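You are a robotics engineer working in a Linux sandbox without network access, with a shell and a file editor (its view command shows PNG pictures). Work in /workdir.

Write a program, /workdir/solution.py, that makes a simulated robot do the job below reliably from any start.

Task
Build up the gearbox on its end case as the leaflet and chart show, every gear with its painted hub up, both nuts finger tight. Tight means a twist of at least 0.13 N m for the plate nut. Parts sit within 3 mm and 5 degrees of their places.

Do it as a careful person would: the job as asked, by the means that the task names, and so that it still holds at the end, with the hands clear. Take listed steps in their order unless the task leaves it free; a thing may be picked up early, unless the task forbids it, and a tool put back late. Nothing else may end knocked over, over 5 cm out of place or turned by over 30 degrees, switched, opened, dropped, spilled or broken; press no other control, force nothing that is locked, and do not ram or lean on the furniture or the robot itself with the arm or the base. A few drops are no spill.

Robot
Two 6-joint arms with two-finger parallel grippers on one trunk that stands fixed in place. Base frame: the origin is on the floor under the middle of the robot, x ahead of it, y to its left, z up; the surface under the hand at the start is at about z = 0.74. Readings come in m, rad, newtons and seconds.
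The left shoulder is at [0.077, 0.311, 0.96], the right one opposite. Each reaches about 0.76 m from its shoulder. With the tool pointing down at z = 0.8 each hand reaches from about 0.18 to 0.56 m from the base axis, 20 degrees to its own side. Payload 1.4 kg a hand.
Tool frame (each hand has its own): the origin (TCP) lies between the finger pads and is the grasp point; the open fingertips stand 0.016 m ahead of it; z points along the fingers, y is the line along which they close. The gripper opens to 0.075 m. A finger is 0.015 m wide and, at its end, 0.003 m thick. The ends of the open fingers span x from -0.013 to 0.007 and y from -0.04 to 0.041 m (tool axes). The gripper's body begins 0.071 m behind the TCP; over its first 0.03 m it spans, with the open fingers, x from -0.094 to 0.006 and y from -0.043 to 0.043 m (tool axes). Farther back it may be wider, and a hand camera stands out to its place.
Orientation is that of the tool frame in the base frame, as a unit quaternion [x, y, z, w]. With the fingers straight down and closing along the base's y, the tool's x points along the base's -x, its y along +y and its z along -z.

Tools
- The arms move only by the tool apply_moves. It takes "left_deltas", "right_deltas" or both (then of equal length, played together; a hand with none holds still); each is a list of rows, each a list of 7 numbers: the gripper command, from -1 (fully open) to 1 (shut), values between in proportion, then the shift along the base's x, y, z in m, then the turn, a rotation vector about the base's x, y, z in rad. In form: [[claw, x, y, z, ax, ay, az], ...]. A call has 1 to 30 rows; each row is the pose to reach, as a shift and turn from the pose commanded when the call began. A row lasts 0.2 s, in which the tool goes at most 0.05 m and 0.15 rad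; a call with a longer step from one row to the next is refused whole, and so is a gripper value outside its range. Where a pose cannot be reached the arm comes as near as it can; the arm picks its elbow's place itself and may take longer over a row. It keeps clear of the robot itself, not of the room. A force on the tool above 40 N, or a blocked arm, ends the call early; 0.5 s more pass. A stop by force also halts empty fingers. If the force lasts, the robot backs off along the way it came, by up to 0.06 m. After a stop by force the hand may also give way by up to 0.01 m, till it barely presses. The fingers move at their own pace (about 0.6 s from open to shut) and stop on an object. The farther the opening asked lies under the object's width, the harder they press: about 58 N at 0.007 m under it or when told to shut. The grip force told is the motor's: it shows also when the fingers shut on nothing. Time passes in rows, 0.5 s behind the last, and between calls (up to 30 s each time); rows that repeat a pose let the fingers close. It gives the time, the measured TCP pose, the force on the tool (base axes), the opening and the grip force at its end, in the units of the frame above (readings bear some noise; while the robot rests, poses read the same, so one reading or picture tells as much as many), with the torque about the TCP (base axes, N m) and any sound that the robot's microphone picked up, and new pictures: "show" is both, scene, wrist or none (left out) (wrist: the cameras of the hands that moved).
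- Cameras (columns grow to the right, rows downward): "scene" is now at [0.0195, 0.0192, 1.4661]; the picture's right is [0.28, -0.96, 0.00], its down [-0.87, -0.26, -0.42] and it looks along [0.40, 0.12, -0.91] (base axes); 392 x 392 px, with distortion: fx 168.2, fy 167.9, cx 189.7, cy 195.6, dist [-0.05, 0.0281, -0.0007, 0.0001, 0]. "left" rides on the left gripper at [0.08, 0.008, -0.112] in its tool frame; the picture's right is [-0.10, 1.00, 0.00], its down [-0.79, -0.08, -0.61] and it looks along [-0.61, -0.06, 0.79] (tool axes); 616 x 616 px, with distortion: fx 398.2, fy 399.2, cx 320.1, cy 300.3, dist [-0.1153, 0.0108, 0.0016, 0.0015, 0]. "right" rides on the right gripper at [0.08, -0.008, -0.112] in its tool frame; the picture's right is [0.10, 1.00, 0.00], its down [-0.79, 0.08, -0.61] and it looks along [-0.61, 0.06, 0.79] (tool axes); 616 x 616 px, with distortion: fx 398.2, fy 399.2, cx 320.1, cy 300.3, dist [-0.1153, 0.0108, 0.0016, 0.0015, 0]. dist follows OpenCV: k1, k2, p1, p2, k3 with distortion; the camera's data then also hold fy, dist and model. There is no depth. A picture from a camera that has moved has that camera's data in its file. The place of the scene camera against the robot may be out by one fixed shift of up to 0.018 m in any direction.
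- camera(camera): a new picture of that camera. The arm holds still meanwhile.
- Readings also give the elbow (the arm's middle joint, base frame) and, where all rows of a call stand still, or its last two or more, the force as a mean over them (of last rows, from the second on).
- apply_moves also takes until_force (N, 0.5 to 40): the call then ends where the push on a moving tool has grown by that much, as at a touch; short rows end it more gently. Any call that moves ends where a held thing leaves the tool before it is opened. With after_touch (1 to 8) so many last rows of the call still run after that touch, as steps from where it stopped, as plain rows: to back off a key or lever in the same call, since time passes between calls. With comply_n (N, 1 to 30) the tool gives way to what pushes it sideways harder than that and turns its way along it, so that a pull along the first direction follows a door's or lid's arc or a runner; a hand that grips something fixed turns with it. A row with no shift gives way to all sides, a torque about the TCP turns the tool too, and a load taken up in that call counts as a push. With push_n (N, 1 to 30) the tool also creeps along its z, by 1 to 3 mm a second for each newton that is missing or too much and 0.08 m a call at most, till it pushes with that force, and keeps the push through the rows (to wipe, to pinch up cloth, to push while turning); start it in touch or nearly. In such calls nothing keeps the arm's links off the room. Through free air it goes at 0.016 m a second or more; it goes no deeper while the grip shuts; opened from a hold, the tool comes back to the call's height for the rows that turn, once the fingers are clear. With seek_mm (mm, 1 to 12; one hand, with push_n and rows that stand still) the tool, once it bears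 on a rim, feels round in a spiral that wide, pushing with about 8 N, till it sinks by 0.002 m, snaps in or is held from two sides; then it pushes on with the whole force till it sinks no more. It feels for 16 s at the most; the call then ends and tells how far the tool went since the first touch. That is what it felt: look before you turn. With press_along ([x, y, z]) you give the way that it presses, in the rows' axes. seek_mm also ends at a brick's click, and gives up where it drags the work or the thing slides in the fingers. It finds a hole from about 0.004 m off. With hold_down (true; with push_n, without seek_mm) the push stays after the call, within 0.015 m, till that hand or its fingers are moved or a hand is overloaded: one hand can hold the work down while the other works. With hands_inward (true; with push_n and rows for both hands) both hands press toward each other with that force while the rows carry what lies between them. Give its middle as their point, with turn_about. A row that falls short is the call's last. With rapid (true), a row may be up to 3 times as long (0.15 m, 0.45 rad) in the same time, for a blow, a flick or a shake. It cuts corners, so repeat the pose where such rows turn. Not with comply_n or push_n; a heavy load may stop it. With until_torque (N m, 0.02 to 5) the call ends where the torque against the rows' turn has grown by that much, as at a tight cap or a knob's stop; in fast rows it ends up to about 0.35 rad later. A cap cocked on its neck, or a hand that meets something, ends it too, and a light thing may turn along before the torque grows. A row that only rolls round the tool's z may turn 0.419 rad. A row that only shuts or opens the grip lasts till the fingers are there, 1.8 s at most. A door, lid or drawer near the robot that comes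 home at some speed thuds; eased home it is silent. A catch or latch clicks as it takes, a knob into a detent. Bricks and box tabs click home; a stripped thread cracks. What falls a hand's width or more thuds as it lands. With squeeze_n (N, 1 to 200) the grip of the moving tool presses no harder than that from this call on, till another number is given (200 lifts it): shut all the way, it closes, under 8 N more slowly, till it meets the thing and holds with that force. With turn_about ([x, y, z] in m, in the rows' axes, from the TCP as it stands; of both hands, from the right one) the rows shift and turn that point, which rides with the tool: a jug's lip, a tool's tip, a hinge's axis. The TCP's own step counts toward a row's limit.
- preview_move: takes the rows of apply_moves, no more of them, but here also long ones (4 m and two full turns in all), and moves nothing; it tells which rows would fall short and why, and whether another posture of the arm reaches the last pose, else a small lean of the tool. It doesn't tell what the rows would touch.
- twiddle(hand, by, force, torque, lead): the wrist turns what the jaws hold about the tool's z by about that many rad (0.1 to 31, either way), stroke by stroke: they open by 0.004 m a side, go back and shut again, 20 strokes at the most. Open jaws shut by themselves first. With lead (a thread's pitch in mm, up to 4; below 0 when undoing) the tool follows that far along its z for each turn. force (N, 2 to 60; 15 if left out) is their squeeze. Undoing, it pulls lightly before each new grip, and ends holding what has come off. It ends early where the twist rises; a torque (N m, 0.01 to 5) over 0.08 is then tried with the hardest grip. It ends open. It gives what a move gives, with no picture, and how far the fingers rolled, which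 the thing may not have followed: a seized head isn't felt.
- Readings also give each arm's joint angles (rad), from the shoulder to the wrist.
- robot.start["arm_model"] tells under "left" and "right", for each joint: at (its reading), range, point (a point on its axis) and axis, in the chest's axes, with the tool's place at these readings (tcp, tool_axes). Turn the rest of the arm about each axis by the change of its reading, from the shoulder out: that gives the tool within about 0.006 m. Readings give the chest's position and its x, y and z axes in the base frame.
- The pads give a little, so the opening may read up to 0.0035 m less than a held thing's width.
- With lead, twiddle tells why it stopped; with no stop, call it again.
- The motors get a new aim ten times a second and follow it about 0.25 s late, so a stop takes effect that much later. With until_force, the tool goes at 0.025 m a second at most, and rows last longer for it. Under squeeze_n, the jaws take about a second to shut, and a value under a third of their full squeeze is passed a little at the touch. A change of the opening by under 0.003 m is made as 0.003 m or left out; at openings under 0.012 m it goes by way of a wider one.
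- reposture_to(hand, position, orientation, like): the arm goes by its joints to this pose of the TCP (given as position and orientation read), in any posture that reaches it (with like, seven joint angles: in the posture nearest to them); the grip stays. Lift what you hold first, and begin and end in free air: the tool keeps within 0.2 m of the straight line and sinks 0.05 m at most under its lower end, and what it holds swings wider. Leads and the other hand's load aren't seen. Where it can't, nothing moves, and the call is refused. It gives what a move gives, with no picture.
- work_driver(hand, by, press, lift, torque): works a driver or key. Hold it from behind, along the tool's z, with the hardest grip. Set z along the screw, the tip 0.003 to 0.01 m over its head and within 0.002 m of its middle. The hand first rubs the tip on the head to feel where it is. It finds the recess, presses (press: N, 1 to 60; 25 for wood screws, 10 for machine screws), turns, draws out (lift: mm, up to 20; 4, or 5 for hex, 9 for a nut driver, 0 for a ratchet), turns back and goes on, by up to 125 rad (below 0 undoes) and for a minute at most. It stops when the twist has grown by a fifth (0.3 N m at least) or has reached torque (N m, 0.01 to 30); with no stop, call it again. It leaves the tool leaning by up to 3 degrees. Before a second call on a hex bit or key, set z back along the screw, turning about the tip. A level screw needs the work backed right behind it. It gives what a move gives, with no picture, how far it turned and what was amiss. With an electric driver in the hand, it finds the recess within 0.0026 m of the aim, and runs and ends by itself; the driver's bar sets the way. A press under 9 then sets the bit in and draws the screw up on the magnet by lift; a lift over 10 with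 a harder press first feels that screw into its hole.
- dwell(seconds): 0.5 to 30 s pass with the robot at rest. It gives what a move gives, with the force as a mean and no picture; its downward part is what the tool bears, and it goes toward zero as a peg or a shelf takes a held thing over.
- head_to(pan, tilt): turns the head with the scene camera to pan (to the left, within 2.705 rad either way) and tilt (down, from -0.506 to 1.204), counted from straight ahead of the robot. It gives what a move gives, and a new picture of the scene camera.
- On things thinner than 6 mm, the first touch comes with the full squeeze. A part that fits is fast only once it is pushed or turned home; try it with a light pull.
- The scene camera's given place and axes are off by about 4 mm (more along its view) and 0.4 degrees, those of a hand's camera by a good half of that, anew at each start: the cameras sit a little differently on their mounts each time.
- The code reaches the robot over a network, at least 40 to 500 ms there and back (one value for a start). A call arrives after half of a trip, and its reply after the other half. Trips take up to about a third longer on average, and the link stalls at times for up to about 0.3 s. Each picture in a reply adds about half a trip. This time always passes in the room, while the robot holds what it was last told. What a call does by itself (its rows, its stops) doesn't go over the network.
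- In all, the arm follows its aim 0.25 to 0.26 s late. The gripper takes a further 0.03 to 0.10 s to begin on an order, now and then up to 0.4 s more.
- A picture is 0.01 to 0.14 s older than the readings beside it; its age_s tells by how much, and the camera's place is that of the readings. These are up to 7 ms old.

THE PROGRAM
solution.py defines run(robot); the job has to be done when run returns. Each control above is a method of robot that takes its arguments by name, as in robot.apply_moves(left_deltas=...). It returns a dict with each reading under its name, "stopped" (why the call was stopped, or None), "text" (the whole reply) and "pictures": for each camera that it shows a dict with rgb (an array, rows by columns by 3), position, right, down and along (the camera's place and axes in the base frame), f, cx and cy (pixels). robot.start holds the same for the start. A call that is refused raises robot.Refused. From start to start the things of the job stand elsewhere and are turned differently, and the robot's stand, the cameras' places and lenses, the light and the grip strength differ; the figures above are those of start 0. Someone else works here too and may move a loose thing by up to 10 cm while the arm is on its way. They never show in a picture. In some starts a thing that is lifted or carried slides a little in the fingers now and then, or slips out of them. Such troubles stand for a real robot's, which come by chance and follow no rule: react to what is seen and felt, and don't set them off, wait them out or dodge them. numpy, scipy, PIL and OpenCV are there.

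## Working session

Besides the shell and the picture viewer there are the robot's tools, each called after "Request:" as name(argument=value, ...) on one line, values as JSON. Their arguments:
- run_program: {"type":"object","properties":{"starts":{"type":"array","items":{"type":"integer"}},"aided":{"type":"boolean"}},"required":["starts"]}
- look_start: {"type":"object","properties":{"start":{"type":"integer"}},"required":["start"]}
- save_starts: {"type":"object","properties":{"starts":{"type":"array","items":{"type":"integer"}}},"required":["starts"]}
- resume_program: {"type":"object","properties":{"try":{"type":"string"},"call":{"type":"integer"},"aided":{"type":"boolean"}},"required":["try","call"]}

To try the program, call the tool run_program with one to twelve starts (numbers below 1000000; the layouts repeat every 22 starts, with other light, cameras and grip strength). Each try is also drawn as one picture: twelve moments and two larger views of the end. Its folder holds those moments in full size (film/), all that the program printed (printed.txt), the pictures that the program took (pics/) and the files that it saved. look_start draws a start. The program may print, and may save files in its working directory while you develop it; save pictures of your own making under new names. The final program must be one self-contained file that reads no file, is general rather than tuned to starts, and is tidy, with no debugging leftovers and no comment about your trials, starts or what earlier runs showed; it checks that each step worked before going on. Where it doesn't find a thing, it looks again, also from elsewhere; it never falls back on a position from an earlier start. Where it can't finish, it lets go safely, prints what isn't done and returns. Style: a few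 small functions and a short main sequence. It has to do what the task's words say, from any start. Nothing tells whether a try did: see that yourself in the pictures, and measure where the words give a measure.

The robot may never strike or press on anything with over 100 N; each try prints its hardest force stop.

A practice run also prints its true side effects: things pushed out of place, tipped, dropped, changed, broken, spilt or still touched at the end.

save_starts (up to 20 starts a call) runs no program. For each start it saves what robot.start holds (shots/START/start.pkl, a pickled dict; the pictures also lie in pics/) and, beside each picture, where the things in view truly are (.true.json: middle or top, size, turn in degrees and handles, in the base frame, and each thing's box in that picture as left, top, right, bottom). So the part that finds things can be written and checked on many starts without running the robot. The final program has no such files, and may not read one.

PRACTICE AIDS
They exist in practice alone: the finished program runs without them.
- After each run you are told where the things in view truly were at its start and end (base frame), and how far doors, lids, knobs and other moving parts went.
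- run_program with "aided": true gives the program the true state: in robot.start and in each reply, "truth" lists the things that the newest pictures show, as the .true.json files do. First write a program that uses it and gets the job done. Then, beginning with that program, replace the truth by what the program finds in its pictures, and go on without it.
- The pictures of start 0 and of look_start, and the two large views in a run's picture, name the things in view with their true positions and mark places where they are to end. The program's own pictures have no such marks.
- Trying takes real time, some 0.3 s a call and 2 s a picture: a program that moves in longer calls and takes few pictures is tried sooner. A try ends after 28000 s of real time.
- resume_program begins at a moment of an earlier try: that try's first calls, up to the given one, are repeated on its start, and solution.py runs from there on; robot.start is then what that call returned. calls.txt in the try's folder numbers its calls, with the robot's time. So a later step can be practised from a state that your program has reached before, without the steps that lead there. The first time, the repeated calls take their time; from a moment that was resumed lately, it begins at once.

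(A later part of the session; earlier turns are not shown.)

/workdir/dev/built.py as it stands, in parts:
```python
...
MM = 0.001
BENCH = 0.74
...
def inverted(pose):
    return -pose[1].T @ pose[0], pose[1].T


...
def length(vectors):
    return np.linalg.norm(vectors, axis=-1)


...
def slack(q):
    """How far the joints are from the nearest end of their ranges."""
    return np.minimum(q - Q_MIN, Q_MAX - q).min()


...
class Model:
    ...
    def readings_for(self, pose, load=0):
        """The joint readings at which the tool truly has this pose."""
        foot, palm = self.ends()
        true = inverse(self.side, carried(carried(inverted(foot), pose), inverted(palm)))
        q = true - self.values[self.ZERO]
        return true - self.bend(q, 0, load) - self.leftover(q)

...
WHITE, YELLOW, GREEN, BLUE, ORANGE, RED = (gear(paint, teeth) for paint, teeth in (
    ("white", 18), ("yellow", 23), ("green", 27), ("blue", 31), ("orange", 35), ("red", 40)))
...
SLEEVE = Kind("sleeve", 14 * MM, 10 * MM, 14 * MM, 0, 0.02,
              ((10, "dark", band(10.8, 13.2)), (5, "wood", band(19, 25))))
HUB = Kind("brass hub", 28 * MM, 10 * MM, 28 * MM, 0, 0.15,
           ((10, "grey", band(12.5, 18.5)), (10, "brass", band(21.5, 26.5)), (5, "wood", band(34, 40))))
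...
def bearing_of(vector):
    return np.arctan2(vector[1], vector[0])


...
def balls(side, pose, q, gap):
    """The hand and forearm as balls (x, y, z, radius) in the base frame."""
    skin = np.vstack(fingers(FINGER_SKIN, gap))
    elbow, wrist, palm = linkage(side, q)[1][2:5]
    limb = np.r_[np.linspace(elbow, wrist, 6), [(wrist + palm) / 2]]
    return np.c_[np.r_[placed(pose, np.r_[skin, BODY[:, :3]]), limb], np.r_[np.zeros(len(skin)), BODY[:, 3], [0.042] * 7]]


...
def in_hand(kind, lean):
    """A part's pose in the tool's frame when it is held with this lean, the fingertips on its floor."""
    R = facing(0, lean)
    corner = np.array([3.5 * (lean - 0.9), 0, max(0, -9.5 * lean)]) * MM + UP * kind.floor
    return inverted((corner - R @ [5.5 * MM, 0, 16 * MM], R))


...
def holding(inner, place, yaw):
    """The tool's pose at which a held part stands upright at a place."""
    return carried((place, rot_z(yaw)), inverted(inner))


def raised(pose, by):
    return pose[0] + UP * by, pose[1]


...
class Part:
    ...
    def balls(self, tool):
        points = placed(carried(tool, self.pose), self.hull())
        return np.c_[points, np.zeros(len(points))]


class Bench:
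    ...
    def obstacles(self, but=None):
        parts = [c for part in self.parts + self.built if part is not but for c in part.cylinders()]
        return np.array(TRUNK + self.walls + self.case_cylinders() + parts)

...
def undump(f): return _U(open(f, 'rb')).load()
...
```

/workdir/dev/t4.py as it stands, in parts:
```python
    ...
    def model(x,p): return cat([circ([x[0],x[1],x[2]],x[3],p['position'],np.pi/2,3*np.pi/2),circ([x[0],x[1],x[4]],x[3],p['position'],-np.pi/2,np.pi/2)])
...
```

```bash
cd /workdir && cat dev/hook.py dev/e6.py dev/mk.sh dev/rs.sh dev/lg.sh dev/par.sh dev/t30.py dev/t23.py dev/t31.py dev/lib.py; ls dev dev/st
```

```text
# ======== development harness
import pickle, os, time, sys, io, traceback
np.set_printoptions(precision=1, suppress=True, linewidth=200)
class _P(pickle.Pickler):
    def persistent_id(s, o):
        if o is _R[0]: return ('robot',)
        if isinstance(o, type) and globals().get(o.__name__) is o and o.__module__ == __name__: return ('cls', o.__name__)
        if isinstance(o, Kind): return ('kind', o.name)
        if o is _G[0]: return ('grains', _G[1])
class _U(pickle.Unpickler):
    def persistent_load(s, p):
        if p[0] == 'robot': return _R[0]
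        if p[0] == 'grains':
            if _G[1] != p[1]:
                _G[1] = p[1]; _G[0] = [Grain(v, 1.2e-3) for v in undump(p[1])]
            return _G[0]
        if p[0] == 'cls': return globals()[p[1]]
        return next(k for k in globals().values() if isinstance(k, Kind) and k.name == p[1])
_R = [object()]; _G = [object(), None]
def keep_map(bench):
    f = os.path.abspath('map.pkl'); dump([g.view for g in bench.grains], f); _G[:] = bench.grains, f
def dump(o, f):
    with open(f, 'wb') as h: _P(h).dump(o)
def undump(f): return _U(open(f, 'rb')).load()
class Spy:
    def __init__(s, robot): s.r = robot; s.start = robot.start; s.Refused = robot.Refused; s.n = 0; s.log = open('log.txt', 'a'); s.truth = None; s.t = robot.start['t']
    def __getattr__(s, name):
        def call(**k):
            o = getattr(s.r, name)(**k); s.n += 1; s.t = o.get('t', s.t)
            extra = [l for l in o['text'].split('\n') if not l.startswith(('left_', 'right_', 'chest', 'head', 't:')) and 'joints allow' not in l]
            print(s.n, o.get('t'), name, {a: (len(b) if isinstance(b, list) and 'deltas' in a else b) for a, b in k.items()}, o.get('stopped'), extra, file=s.log, flush=True)
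            if o.get('stopped') or extra: print('  !', s.n, o.get('stopped'), str(extra)[:300])
            if o.get('truth'): s.truth = o['truth']
            return o
        return call
def note(*a):
    if not str(a[0]).startswith('  ') or VERBOSE: print(*a)
    if hasattr(_R[0], 'log'): print('#', *a, file=_R[0].log, flush=True)
VERBOSE = False; DROOP = False
def keep(tag, *o): dump(o, f'k{_R[0].n:03d}_{tag}.pkl')
def build(arms,bench,upto):
    try:
        for kind,post,mount in ORDER[len(bench.built):upto]:
            keep('state',arms,bench)
            fit(arms,bench,kind,post,mount)
    except Trouble as e: note('TROUBLE',e)
    except Exception: note(traceback.format_exc())
    keep('state',arms,bench)
    print('built',len(bench.built),'t',_R[0].t)
def run(robot):
    robot=_R[0]=Spy(robot)
    if 'STATE' in globals():
        arms,bench=undump(STATE); bench.__dict__.setdefault('duds',[])
    else:
        arms=[Arm(robot,h) for h in('left','right')]
        bench=Bench(survey(arms)); keep_map(bench)
    build(arms,bench,globals().get('UPTO',17))
#!/bin/bash
# mk.sh experiment.py
cd /workdir; cat src/*.py dev/hook.py "$@" > solution.py; python -c "import ast;ast.parse(open('solution.py').read())"
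#!/bin/bash
# rs.sh state.pkl upto [experiment]
cd /workdir; echo "STATE='/workdir/$1'; UPTO=$2" > /tmp/st.py; dev/mk.sh /tmp/st.py ${3:-dev/e6.py}
#!/bin/bash
# lg.sh run : notes only
grep -v "None \[\]$" /workdir/runs/$1/log.txt | grep -v "#    found" | sed 's/\] [a-zA-Z ]* \[[-0-9., e]*\]$/]/' | cut -c1-${2:-170}
#!/bin/bash
cd /workdir; python $1 0 1 2 3 4 5 6 7 8 9 > /tmp/a.txt 2>&1 & sleep 2; python $1 10 11 12 13 14 15 16 17 18 19 > /tmp/b.txt 2>&1; wait; cat /tmp/a.txt /tmp/b.txt
import sys; sys.path.insert(0,'/workdir/dev')
from lib import *
for r in sys.argv[1:]:
    arms,bench=undump(f'/workdir/dev/st/{r}.pkl'); out=[]
    for p in bench.parts:
        d=[length((p.pose[0]-a.model.shoulder)[:2]) for a in arms]; site=loose_site(bench,p)
        if p.kind is not PLATE and best_grip(arms[np.argmin(d)],p.kind,in_hand(p.kind,np.radians(np.interp(min(d),(.4,.6,.66),(20,35,48)))),site).cost<1.5: continue
        G=grips(arms,p.kind,site)
        if len(G)<3 or G[0].cost>1.6: out.append('%s %s%s r%.0f/%.0f n=%d %s'%(p.kind.name[:6],(p.pose[0][:2]*1e3).round().astype(int),' yaw %.0f'%np.degrees(bearing_of(p.pose[1][:,0])) if p.kind is PLATE else '',d[0]*1e3,d[1]*1e3,len(G),'%s%.0f@%.0f c%.1f'%(G[0].arm.hand[0],np.degrees(lean_of(G[0].inner)),np.degrees(G[0].yaw),G[0].cost) if G else '!!!'))
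    print(r,(bench.case[0][:2]*1e3).round(),' | '.join(out),flush=True)
import sys; sys.path.insert(0,'/workdir/dev')
from lib import *
for r in sys.argv[1:]:
    arms,bench=undump(f'/workdir/dev/st/{r}.pkl'); bench.built=[]
    t=time.time(); out=[]
    for kind,post,_ in ORDER:
        puts=grips(arms,kind,post_site(bench,kind,post))
        try:
            take,part=choose(arms,bench,kind,puts)
            put=best_grip(take.arm,kind,take.inner,post_site(bench,kind,post))
            l=np.degrees(np.arccos(-take.inner[1][2,2]))
            if take.cost>2.2 or put.cost>2.2 or kind in(PLATE,NUT) or l>44: out.append('%s %s%.0f take %.1f@%.0f put %.1f@%.0f f%.0f'%(kind.name[:6],take.arm.hand[0],l,take.cost,np.degrees(take.yaw),put.cost,np.degrees(put.yaw),put.fall*1e3))
        except Trouble as e:
            out.append('!!! %s %d'%(e,len(puts))); part=[p for p in bench.parts if p.kind is kind][0]
        bench.parts.remove(part); bench.built.append(Part(kind,(bench.at(post,bench.seat(post)),bench.case[1])))
    print(r[-7:],'%.0fs'%(time.time()-t),(bench.case[0][:2]*1e3).round(),' | '.join(out))
import sys; sys.path.insert(0,'/workdir/dev')
from lib import *
def detail(B,O):
    beside, above = cdist(B[:, :2], O[:, :2]) - O[:, 2], B[:, 2:3] - BENCH - O[:, 3]
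    room = np.hypot(np.maximum(beside, 0), np.maximum(above, 0)) + np.minimum(np.maximum(beside, above), 0)-B[:,3:4]
    i,j=np.unravel_index(room.argmin(),room.shape); fl=np.where(B[:,3]>0,B[:,2]-BENCH-B[:,3],1)
    return (room[i,j],len(B)-i,(O[j]*1e3).round()) if room[i,j]<fl.min() else (fl.min(),len(B)-fl.argmin(),'bench')
for r,kind,at in ((7,HUB,(.71,.098)),(18,SLEEVE,(.685,.042)),(13,RED,(.685,.641)),(3,PLATE,(.625,-.07)),(9,PLATE,(.636,-.065))):
    arms,bench=undump(f'/workdir/dev/st/{r}.pkl'); p=min((p for p in bench.parts if p.kind is kind),key=lambda p:length(p.pose[0][:2]-at))
    O=bench.obstacles(p)
    for short,up,across in ((0,0,0),(5,3,0))+(((0,0,1),) if kind is PLATE else ()):
        res=[]
        for arm in arms:
            for lean in np.radians(np.arange(20,60,1.5)):
                P,R=inverted(in_hand(kind,lean)); inner=inverted((P+np.array([-short,0,up])*MM,R))
                yaws=bearing_of(p.pose[0]-arm.model.shoulder)+np.radians(np.arange(-60,61,3))
                if kind is PLATE: yaws=bearing_of(p.pose[1][:,0])+np.array([0,np.pi])+across*np.pi/2
                for yaw in yaws:
                    pose=holding(inner,p.pose[0],yaw); q=arm.model.readings_for(pose)
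                    if min(slack(q),slack(arm.model.readings_for(raised(pose,.04))))>0.03: res.append((*detail(balls(arm.side,pose,q,68*MM if across else 2*kind.neck+12*MM),O),arm.hand,round(np.degrees(lean),1),round(np.degrees(yaw))))
        res.sort(key=lambda t:-t[0])
        print(r,kind.name,short,across,len(res),[('%.1f'%(t[0]*1e3),*t[1:]) for t in res[:2]])
print(len(BODY),BODY[126:]*1e3)
import glob,sys,os,pickle,time
_src=''.join(open(f).read() for f in sorted(glob.glob('/workdir/src/*.py'))+['/workdir/dev/hook.py'])
open('/workdir/dev/built.py','w').write(_src)
sys.path.insert(0,'/workdir/dev')
from built import *
np.set_printoptions(precision=2,suppress=True,linewidth=200)
def nominal(h,s=0):
    st=pickle.load(open(f'/workdir/shots/{s}/start.pkl','rb')); p=st['pictures'][h]
    tool=(np.array(st[h+'_position']),Rotation.from_quat(st[h+'_orientation']).as_matrix())
    return carried(inverted(tool),(np.array(p['position']),Rotation.from_matrix(np.array([p['right'],p['down'],p['along']]).T).as_matrix()))
def oldviews(run):
    L=[e for e in pickle.load(open(run+'/log.pkl','rb')) if e['h'] in e['pics']]
    M={h:Model(sd,nominal(h)) for h,sd in(('left',1),('right',-1))}; V=[]
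    for e in L:
        h=e['h']; q=np.delete(e['o'][h+'_joint angles'],2)
        v=View(e['pics'][h],M[h],q,np.clip((q-e['qc'])/.008,-1,1),0,e['o'][h+'_gripper_width']); v.truth=e.get('truth'); v.h=h; V.append(v)
    return M,V
dev:
ba.py
built.py
e10.py
e11.py
e12.py
e13.py
e14.py
e15.py
e2.py
e3.py
e4.py
e5.py
e6.py
e7.py
e8.py
e9.py
edge.py
fitm.py
geo.py
harness.py
hook.py
kin.py
lay.py
lg.sh
lib.py
masks.pkl
mk.sh
mont.py
ov.py
par.sh
rs.sh
sfm.py
st
t1.py
t10.py
t11.py
t12.py
t13.py
t14.py
t15.py
t16.py
t17.py
t18.py
t19.py
t2.py
t20.py
t21.py
t22.py
t23.py
t24.py
t25.py
t26.py
t27.py
t28.py
t29.py
t3.py
t30.py
t31.py
t4.py
t5.py
t6.py
t7.py
t8.py
t9.py
top.py

dev/st:
0.pkl
1.pkl
10.pkl
11.pkl
12.pkl
13.pkl
14.pkl
15.pkl
16.pkl
17.pkl
18.pkl
19.pkl
2.pkl
3.pkl
4.pkl
5.pkl
6.pkl
7.pkl
8.pkl
9.pkl
```

```bash
cd /workdir && ls runs | tr '\n' ' '; for r in runs/020_start*; do echo $r; grep -h "seat" $r/log.txt | sed 's/#    seat //' | tr -s ' ' | tr '\n' ';'; echo; grep -h "^# [a-zA-Z]" $r/log.txt | cut -c1-120 | head -20; done
```

```text
002_start1 003_start0 004_start0 005_start0 006_start0 007_start0 008_start1 008_start13 008_start19 008_start8 009_start0 009_start1 009_start13 009_start8 010_start0 010_start8 011_start0 011_start8 012_start1 012_start8 013_start1 013_start8 014_start0 014_start8 015_start8 016_start8 017_start8 018_start0 019_start1 019_start10 019_start2 019_start3 019_start4 019_start5 019_start6 019_start7 019_start9 020_start11 020_start12 020_start13 020_start14 020_start15 020_start16 020_start17 020_start18 020_start19 021_start19 022_start14 023_start14 024_start14 025_start14 026_start14 027_start14 028_start14 029_start14 030_start14 031_start14 runs/020_start11
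1.00 [0.4 0.8 0.1];1.00 [-0.5 0.5 -0.9];0.87 [-0.3 1. -0.4];0.72 [-1.1 0.6 -0.4];1.00 [-0.8 0. -0.9];1.00 [-0.5 -0. -0.5];1.00 [-1.2 0.4 -1. ];0.54 [-0.1 0.5 -5.6];1.00 [ 0.3 0.6 -0.5];0.98 [1.2 0.4 0.5];0.98 [-1.7 -0.4 -1.3];0.90 [-1.5 0.3 0. ];0.92 [0. 1.4 0.2];0.96 [-0.7 0.5 -0.4];0.98 [-1. 1. -2.1];0.77 [-0.7 -1.4 0.8];0.81 [-1.4 -0. 0.2];
# the yellow gear cannot be brought to its place in this hold
# the yellow gear cannot be brought to its place in this hold
# the white gear was not gripped well
# the brass hub cannot be brought to its place in this hold
# the bearing cannot be brought to its place in this hold
runs/020_start12
0.79 [-0.4 1.3 -0.6];0.22 [ 0.2 -0.5 0.1];0.90 [-0.7 0.3 -0.7];0.52 [-0.6 -0.6 0.8];0.87 [-0.7 0.4 -0.7];0.98 [-2.1 1.5 -0.5];0.67 [-1.1 1.7 -2.8];
# the red gear did not go on
# the orange gear did not go on
# the orange gear did not go on
# the sleeve is not where it was
# TROUBLE no sleeve can be brought to its place
runs/020_start13
0.87 [-0.2 -0.1 -0.6];
# TROUBLE no red gear can be brought to its place
runs/020_start14
1.00 [ 0.7 -0.4 1.1];1.00 [-0.5 -0.1 -1.9];0.65 [-1.3 -0.2 -1.2];0.54 [-1. 1.3 -0.4];0.90 [0.4 0.3 0.2];0.98 [-1.9 0.9 -1.4];0.98 [-0.8 0.5 -0.7];0.29 [-0.1 0.6 -0.4];0.73 [-1.1 -0.3 -4.7];0.96 [ 0.4 -0.3 -0.1];0.98 [-0.3 0.9 -0.7];0.94 [-0.7 0.2 -1.4];0.97 [-1. -0.3 -0.5];0.98 [ 0.5 1.8 -0.8];0.91 [-0.3 0.6 -1. ];0.85 [-0.1 -0.1 1.5];0.85 [-0.9 0.9 -0.4];
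# the brass hub cannot be brought to its place in this hold
# the sleeve cannot be brought to its place in this hold
# the bearing cannot be brought to its place in this hold
# the bearing cannot be brought to its place in this hold
runs/020_start15
0.48 [-1. 1.1 0.1];1.00 [0.5 0. 0.3];0.74 [-1. 0.8 -0.9];0.18 [-0.9 0.6 0.4];0.97 [-1.1 0.1 -1.2];0.83 [-1.8 1.5 -1. ];
# the left arm was stopped on its way
# the yellow gear was not gripped well
# the yellow gear was not gripped well
# the yellow gear was not gripped well
# the yellow gear was not gripped well
# TROUBLE the left arm was stopped on its way
runs/020_start16
1.00 [ 0.1 -0.3 0.8];0.98 [ 1.2 -0.9 0.8];0.43 [-0. 0.6 0.1];0.54 [-0.8 -0.2 0.5];0.84 [ 0.5 -0.3 -0. ];0.15 [ 0.1 0.1 -0. ];0.96 [0.3 0.3 0.2];
# the sleeve was not gripped well
# the sleeve was not gripped well
# the left arm was stopped on its way
# the left arm was stopped on its way
# the sleeve was not gripped well
# the left arm was stopped on its way
# the sleeve was not gripped well
# the sleeve was not gripped well
# TROUBLE the sleeve could not be fitted
runs/020_start17
0.82 [-0.6 0.5 -0.7];1.03 [ 1.2 -0.4 1. ];0.74 [-0.8 -0.7 -0.6];0.23 [-0.5 -0.1 0.1];0.63 [-0.6 1. -0.8];0.96 [-2.6 0.5 -1.8];
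# the yellow gear did not go on
# the yellow gear was not gripped well
# the yellow gear was not gripped well
# the yellow gear was not gripped well
# the yellow gear was not gripped well
# the yellow gear was not gripped well
# the yellow gear was not gripped well
# the yellow gear was not gripped well
# the yellow gear was not gripped well
# TROUBLE the yellow gear could not be fitted
runs/020_start18
0.68 [0. 1.9 0.1];0.98 [-0.3 -1.1 0.2];0.70 [-0.7 1.7 -0.7];0.43 [-1.4 0.7 -0.1];0.90 [-0.5 0.2 -0.8];1.00 [-1.4 -0.4 -1.3];0.15 [-0.1 0.3 -0.6];
# the yellow gear is not where it was
# TROUBLE no sleeve can be brought to its place
runs/020_start19
0.98 [ 0.6 -0.9 -0.4];0.98 [1.2 1.6 0.1];0.55 [-0.5 -0.9 -0.3];0.56 [ 0.6 0.8 -0.6];0.87 [ 0.4 -0.9 -0.1];
# the white gear is not where it was
# the orange gear was not gripped well
# the orange gear was not gripped well
# the orange gear was not gripped well
# the orange gear was not gripped well
# the orange gear was not gripped well
# the orange gear was not gripped well
# the orange gear was not gripped well
# the orange gear was not gripped well
# TROUBLE the orange gear could not be fitted
```

```bash
cd /workdir && cat > dev/t31.py <<'EOF'
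import sys; sys.path.insert(0,'/workdir/dev')
from lib import *
def detail(B,O):
    beside, above = cdist(B[:, :2], O[:, :2]) - O[:, 2], B[:, 2:3] - BENCH - O[:, 3]
    room = np.hypot(np.maximum(beside, 0), np.maximum(above, 0)) + np.minimum(np.maximum(beside, above), 0)-B[:,3:4]
    i,j=np.unravel_index(room.argmin(),room.shape); fl=np.where(B[:,3]>0,B[:,2]-BENCH-B[:,3],1)
    return (room[i,j],len(B)-i,(O[j]*1e3).round()) if room[i,j]<fl.min() else (fl.min(),len(B)-fl.argmin(),'bench')
for r,kind,at in ((7,HUB,(.71,.098)),(18,SLEEVE,(.685,.042)),(13,RED,(.685,.641))):
    arms,bench=undump(f'/workdir/dev/st/{r}.pkl'); p=min((p for p in bench.parts if p.kind is kind),key=lambda p:length(p.pose[0][:2]-at))
    O=bench.obstacles(p)
    for short,up in ((0,0),(2,0),(4,0),(2,2),(4,2)):
      for sl in (0.05,0.03):
        res=[]
        for arm in arms:
            for lean in np.radians(np.arange(36,60,1)):
                P,R=inverted(in_hand(kind,lean)); inner=inverted((P+np.array([-short,0,up])*MM,R))
                yaws=bearing_of(p.pose[0]-arm.model.shoulder)+np.radians(np.arange(-30,31,3))
                for yaw in yaws:
                    pose=holding(inner,p.pose[0],yaw); q=arm.model.readings_for(pose)
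                    if min(slack(q),slack(arm.model.readings_for(raised(pose,.04))))>sl: res.append((*detail(balls(arm.side,pose,q,2*kind.neck+12*MM),O),arm.hand,round(np.degrees(lean),1),round(np.degrees(yaw))))
        res.sort(key=lambda t:-t[0])
        print(r,kind.name,short,up,sl,len(res),[('%.1f'%(t[0]*1e3),*t[1:]) for t in res[:1]])
EOF
python dev/t31.py
```

```text
7 brass hub 0 0 0.05 236 [('4.8', np.int64(11), array([520., 164.,  40.,  21.]), 'left', np.float64(47.0), -29)]
7 brass hub 0 0 0.03 242 [('4.8', np.int64(11), array([520., 164.,  40.,  21.]), 'left', np.float64(47.0), -29)]
7 brass hub 2 0 0.05 249 [('5.6', np.int64(11), array([569., 172.,   9.,  13.]), 'left', np.float64(47.0), -32)]
7 brass hub 2 0 0.03 250 [('5.6', np.int64(11), array([569., 172.,   9.,  13.]), 'left', np.float64(47.0), -32)]
7 brass hub 4 0 0.05 257 [('5.4', np.int64(11), array([520., 164.,  40.,  21.]), 'left', np.float64(47.0), -32)]
7 brass hub 4 0 0.03 263 [('5.8', np.int64(11), array([569., 172.,   9.,  13.]), 'left', np.float64(47.0), -35)]
7 brass hub 2 2 0.05 248 [('7.6', np.int64(11), array([569., 172.,   9.,  13.]), 'left', np.float64(47.0), -32)]
7 brass hub 2 2 0.03 250 [('7.6', np.int64(11), array([569., 172.,   9.,  13.]), 'left', np.float64(47.0), -32)]
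7 brass hub 4 2 0.05 257 [('6.6', np.int64(11), array([520., 164.,  40.,  21.]), 'left', np.float64(47.0), -32)]
7 brass hub 4 2 0.03 263 [('7.8', np.int64(11), array([569., 172.,   9.,  13.]), 'left', np.float64(47.0), -35)]
18 sleeve 0 0 0.05 304 [('0.2', np.int64(11), array([522., 111.,  40.,  21.]), 'left', np.float64(46.0), -31)]
18 sleeve 0 0 0.03 309 [('0.2', np.int64(11), array([522., 111.,  40.,  21.]), 'left', np.float64(46.0), -31)]
18 sleeve 2 0 0.05 330 [('2.8', np.int64(11), array([521.,  74.,  40.,  21.]), 'left', np.float64(45.0), -25)]
18 sleeve 2 0 0.03 338 [('2.8', np.int64(11), array([522., 111.,  40.,  21.]), 'left', np.float64(45.0), -28)]
18 sleeve 4 0 0.05 346 [('2.8', np.int64(11), array([522., 111.,  40.,  21.]), 'left', np.float64(45.0), -31)]
18 sleeve 4 0 0.03 356 [('2.8', np.int64(11), array([522., 111.,  40.,  21.]), 'left', np.float64(45.0), -34)]
18 sleeve 2 2 0.05 331 [('4.8', np.int64(11), array([521.,  74.,  40.,  21.]), 'left', np.float64(45.0), -25)]
18 sleeve 2 2 0.03 337 [('4.8', np.int64(11), array([522., 111.,  40.,  21.]), 'left', np.float64(45.0), -28)]
18 sleeve 4 2 0.05 347 [('4.8', np.int64(11), array([522., 111.,  40.,  21.]), 'left', np.float64(45.0), -31)]
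18 sleeve 4 2 0.03 354 [('4.8', np.int64(11), array([522., 111.,  40.,  21.]), 'left', np.float64(45.0), -31)]
13 red gear 0 0 0.05 41 [('4.7', np.int64(11), 'bench', 'left', np.float64(56.0), 20)]
13 red gear 0 0 0.03 47 [('7.4', np.int64(11), 'bench', 'left', np.float64(55.0), 29)]
13 red gear 2 0 0.05 53 [('7.4', np.int64(11), 'bench', 'left', np.float64(55.0), 23)]
13 red gear 2 0 0.03 55 [('7.4', np.int64(11), 'bench', 'left', np.float64(55.0), 20)]
13 red gear 4 0 0.05 64 [('10.1', np.int64(11), 'bench', 'left', np.float64(54.0), 26)]
13 red gear 4 0 0.03 68 [('10.1', np.int64(11), 'bench', 'left', np.float64(54.0), 23)]
13 red gear 2 2 0.05 53 [('9.4', np.int64(11), 'bench', 'left', np.float64(55.0), 23)]
13 red gear 2 2 0.03 55 [('9.4', np.int64(11), 'bench', 'left', np.float64(55.0), 20)]
13 red gear 4 2 0.05 64 [('12.1', np.int64(11), 'bench', 'left', np.float64(54.0), 26)]
13 red gear 4 2 0.03 68 [('12.1', np.int64(11), 'bench', 'left', np.float64(54.0), 26)]
```

```bash
cd /workdir && grep -l "slipped" runs/*/log.txt; grep -h "Refused" runs/*/log.txt runs/*/printed.txt | cut -c1-250 | sort | uniq -c; grep -h -o "thud[^']*\|left the tool[^']*\|leaves the[^']*" runs/*/log.txt | sort | uniq -c; grep -H "not where it was" runs/*/log.txt; for r in runs/019_start*; do echo $r $(grep -c seat $r/log.txt) $(grep -h "^# [a-zA-Z]" $r/log.txt | cut -c1-60 | uniq -c | tr -s ' ' | tr '\n' ';' | cut -c1-400); done
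```

```text
runs/016_start8/log.txt
      4 Refused: it found no way there; nothing moved
      2 Refused: row 2 steps farther than a row can; nothing moved
      2 Refused: row 3 steps farther than a row can; nothing moved
      3 left the tool; the commanded pose is now the measured one
      3 left the tool; the commanded pose is now the measured one [
      1 thud
runs/016_start8/log.txt:# the white gear is not where it was
runs/018_start0/log.txt:# the sleeve is not where it was
runs/018_start0/log.txt:# the sleeve is not where it was
runs/018_start0/log.txt:# the sleeve is not where it was
runs/018_start0/log.txt:# the sleeve is not where it was
runs/020_start12/log.txt:# the sleeve is not where it was
runs/020_start18/log.txt:# the yellow gear is not where it was
runs/020_start19/log.txt:# the white gear is not where it was
runs/019_start1 0
runs/019_start10 0
runs/019_start2 0
runs/019_start3 0
runs/019_start4 0
runs/019_start5 0
runs/019_start6 0
runs/019_start7 0
runs/019_start9 0
```

```bash
cd /workdir && cat runs/020_start*/log.txt runs/019_start*/log.txt | grep -v "^#" | grep -v "None \[\]$" | sed 's/^[0-9]* [0-9.]* //' | sed 's/{[^}]*}//' | sed 's/[-0-9.]\+/N/g' | cut -c1-220 | sort | uniq -c | sort -rn | head -30; dev/lg.sh 020_start17 | tail -32
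```

```text
    126 apply_moves  None ["left hand out of reach, approached as far as the arm can: row N (row N: the arm would meet the robot's body; short by N m and N rad)"]
    116 apply_moves  None ['stops so far: N, the hardest at N N']
     24 reposture_to  None ['stops so far: N, the hardest at N N']
     12 apply_moves  stopped in row N (left hand): the force on the tool passed its limit at N N (the readings are from after the stop) (hand on the robot's body); the commanded pose is now the measured one ['stops so far: N, th
      1 apply_moves  None ["left hand out of reach, approached as far as the arm can: row N (row N: the arm would meet the robot's body; short by N m and N rad)", 'stops so far: N, the hardest at N N']
#    poise [-18.3  -9.   27.6] [-12.  12.  12. -12.  12. -12.]
214 495.6 apply_moves {'left_deltas': 9, 'show': 'none'} None ["left hand out of reach, approached as far as the arm can: row 1 (row 1: the arm would meet the robot's bod
#    poise [-18.3  -9.   27.6] [-12.  12.  12. -12.  12. -12.]
215 496.6 apply_moves {'left_deltas': 9, 'show': 'none'} None ["left hand out of reach, approached as far as the arm can: row 1 (row 1: the arm would meet the robot's bod
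#    poise [-18.3  -9.   27.6] [-12.  12.  12. -12.  12. -12.]
216 497.5 apply_moves {'left_deltas': 9, 'show': 'none'} None ["left hand out of reach, approached as far as the arm can: row 1 (row 1: the arm would meet the robot's bod
#    poise [-18.3  -9.   27.6] [-12.  12.  12. -12.  12. -12.]
217 498.4 apply_moves {'left_deltas': 6, 'show': 'none'} None ["left hand out of reach, approached as far as the arm can: row 1 (row 1: the arm would meet the robot's bod
#    down [-0.2 -2.2 26.9 -6.5  1.9 -2.9] width 0.0 [-0.7, 0.8, 1.5]
# the yellow gear was not gripped well
#    loc 340 [ 0.3  0.3 -0.1  1.8 -0.7 -0.6]
#    loc 370 [ 0.1 -0.1 -0.1 -0.5  0.3  0.9]
#   > yellow gear left cost 0.5 [25. 22.]
#    loc 70 [ 0.  -0.3  0.  -0.7  0.1 -1. ]
#    see 0.79 [ 0.1 -0.6 -0.3 -0.   0.   4.2]
225 515.7 apply_moves {'left_deltas': 4, 'show': 'none'} None ["left hand out of reach, approached as far as the arm can: row 3 (row 3: the arm would meet the robot's bod
226 516.6 apply_moves {'left_deltas': 9, 'show': 'none'} None ["left hand out of reach, approached as far as the arm can: row 1 (row 1: the arm would meet the robot's bod
#    poise [-16.9  -8.4  28. ] [-12.  12.  12. -12.  12. -12.]
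227 517.5 apply_moves {'left_deltas': 9, 'show': 'none'} None ["left hand out of reach, approached as far as the arm can: row 1 (row 1: the arm would meet the robot's bod
#    poise [-16.9  -8.4  28. ] [-12.  12.  12. -12.  12. -12.]
228 518.4 apply_moves {'left_deltas': 9, 'show': 'none'} None ["left hand out of reach, approached as far as the arm can: row 1 (row 1: the arm would meet the robot's bod
#    poise [-16.9  -8.4  28. ] [-12.  12.  12. -12.  12. -12.]
229 519.4 apply_moves {'left_deltas': 9, 'show': 'none'} None ["left hand out of reach, approached as far as the arm can: row 1 (row 1: the arm would meet the robot's bod
#    poise [-16.9  -8.4  28. ] [-12.  12.  12. -12.  12. -12.]
230 520.3 apply_moves {'left_deltas': 9, 'show': 'none'} None ["left hand out of reach, approached as far as the arm can: row 1 (row 1: the arm would meet the robot's bod
#    poise [-16.9  -8.4  28. ] [-12.  12.  12. -12.  12. -12.]
231 521.2 apply_moves {'left_deltas': 6, 'show': 'none'} None ["left hand out of reach, approached as far as the arm can: row 1 (row 1: the arm would meet the robot's bod
#    down [ 0.3 -2.  26.1 -7.2  2.4 -1.2] width 0.0 [0.4, 0.3, 1.0]
# the yellow gear was not gripped well
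#    loc 324 [ 0.1 -0.5 -0.2 -2.3  0.7 -1.9]
#    loc 349 [-0.3 -0.4  0.  -1.2  0.7 -2.4]
# TROUBLE the yellow gear could not be fitted
```

```bash
cd /workdir && dev/lg.sh 023_start14 | tail -22; ls runs/023_start14 | tr '\n' ' '; cat dev/e15.py; for r in 11 14; do grep -h "#    low" runs/020_start$r/log.txt | awk '{print}' | sed 's/#    low //' | tr -s ' ' | cut -d']' -f1 | tr '\n' ';'; echo; done
```

```text
#   > plate right cost 1.0 [48.  0.]
#    loc 6 [-0.9  0.8 -0.7  0.   2.3  2. ]
#    see 0.86 [-0.6 -0.7 -0.7  0.  -0.  -6.6]
#    poise [ 2.4  3.  11.1] [ 1.6  4.3 -1.6  5.8 -4.1  1.9]
#    poise [ 0.2  1.7 11.6] [ 1.3  3.5 -0.1  4.5 -3.   0.2]
#    down [-0.1  3.1 -1.3  6.2  6.   3.7] width 13.7 [-3.8, -1.2, 0.8]
# the plate cannot be brought to its place in this hold
#    stand [375. -75. 740.] 0.0
#   > plate left cost 0.6 [20.   0.2]
#    loc 85 [ 0.1 -1.   0.6 -3.1 -2.2 -2.3]
#    see 0.71 [ 0.7 -0.4 -0.3 -0.  -0.   6.5]
#    poise [-0.8  0.4 12.3] [ 2.9  3.2 -1.9  2.3 -2.   4. ]
#    down [-2.8 -2.2 -0.3  1.8  3.9 -4.9] width 13.9 [-2.8, 3.1, -0.4]
#    held 0.61 [ 1.2 -0.2 -1.3 -0.4 -2.5  0.3]
#    case 0.64 [-1.2 -0.4 -0.3  1.2 -0.1 -1.3]
#    poise [-1.2 -0.2  9.1] [ 2.8  6.4 -6.1  5.3  1.6  4.8]
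#    poise [-0.   0.1  9.4] [ 2.8  5.5 -4.   3.2  1.4  5. ]
#    on [-0.5 -1.2 -7.8  7.5 19.8  1.5] [-3.2, 3.0, -3.0]
#    low [-1.   1.3  7.1  1.2  2.   7.7] [4.4, -0.6, 1.3]
calls.txt film film.png k000_state.pkl k004_see.pkl k018_see.pkl k024_over.pkl k028_over.pkl k031_after.pkl k031_state.pkl log.txt pics printed.txt solution.py def run(robot):
    robot=_R[0]=Spy(robot)
    arm,course=undump('/workdir/runs/030_start14/k108_nut.pkl'); h=arm.hand
    p0=arm.tool(); out=[]
    def rec(): out.append('%.0f/%.0f:%.2f w%.1f'%(np.degrees(difference(arm.tool(),p0)[5])*10,np.degrees(turned)*10,arm.reply[h+'_ft_torque'][2],arm.opening*1e3))
    arm.grip(0,squeeze_n=200); turned=0; rec(); q0=forward(arm.side,arm.aim)
    def go(a):
        global turned
        pose=(q0[0],rot_z(a)@q0[1]); arm.play([inverse(arm.side,pose)]*4)
    for turned in list(-np.arange(1,10)*0.015)+list(np.arange(-0.12,0.13,0.015)):
        go(turned); rec()
    print(' | '.join(out))
[-0.4 -0.5 0.8 2. 0.6 1.4;[-0.2 0.4 -0.1 3.3 4.8 5.9;[-0.8 0.6 -0.2 4.3 9. 5.4;[-0.5 0.4 -3.1 -4.6 1.9 5.4;[-0.9 -0.3 -0.1 -1.6 7.1 1.5;[ 0.8 0.8 0.6 -0.5 0.3 5. ;[-0.8 0.1 -0.3 5.4 7.1 4.7;[ 0.9 2.2 5.7 18.7 -6.8 -2.2;[ 8.7 2. 7.9 23.7 -32.2 -13.4;[ 0.6 0.7 -1. 2.3 2.6 6.3;[-1.5 -0.4 -1.9 1.6 5.6 -1.5;[-1.1 0. -3.7 3.5 6.5 2.6;[ 0.1 1.1 0.6 11.4 2.9 -1. ;[-0.6 0.8 -4.5 1.6 8.9 1.9;[-1.3 0.9 -1.1 3.8 5.6 4.3;[-0.8 0.3 -3.5 4.1 10.8 4.8;[-1.5 -0.1 -3. 2.2 7.7 -1.7;
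[ 1.2 0.2 0.2 -3.4 3.3 -1.3;[-0.3 -0.9 -0.5 -1.1 2.5 2. ;[-2.3 -0.1 -1. 1. 11.7 -5.2;[-0.1 0.5 -1.8 1.4 9.4 4.1;[ 2.5 1. 0.4 -2.4 -13.6 4.7;[-1.8 0.8 -0. -1.4 13.5 0. ;[-0. 0.2 0.2 1.7 10.8 4.3;[ 0.4 2.1 -1.6 5.5 7.1 6.3;[-2.2 -0.6 -1.2 0.9 12.5 2.9;[ 0.9 -0.7 -1.4 6.4 1.9 4.7;[-0.3 1.6 -0.5 2.9 6.2 5.7;[-0.5 1.2 -2.5 4.9 8.7 1.5;[-1.1 -0.1 -2.7 -3.7 6.3 0.1;[-0.3 1.8 -0.3 5.7 2.3 11.6;[-0.9 0.6 0.2 3.7 6.8 4.5;[-0.3 0.2 -2.3 1.2 4.9 1.5;[-1. 0.6 -2.6 0.7 6.4 7.2;
```

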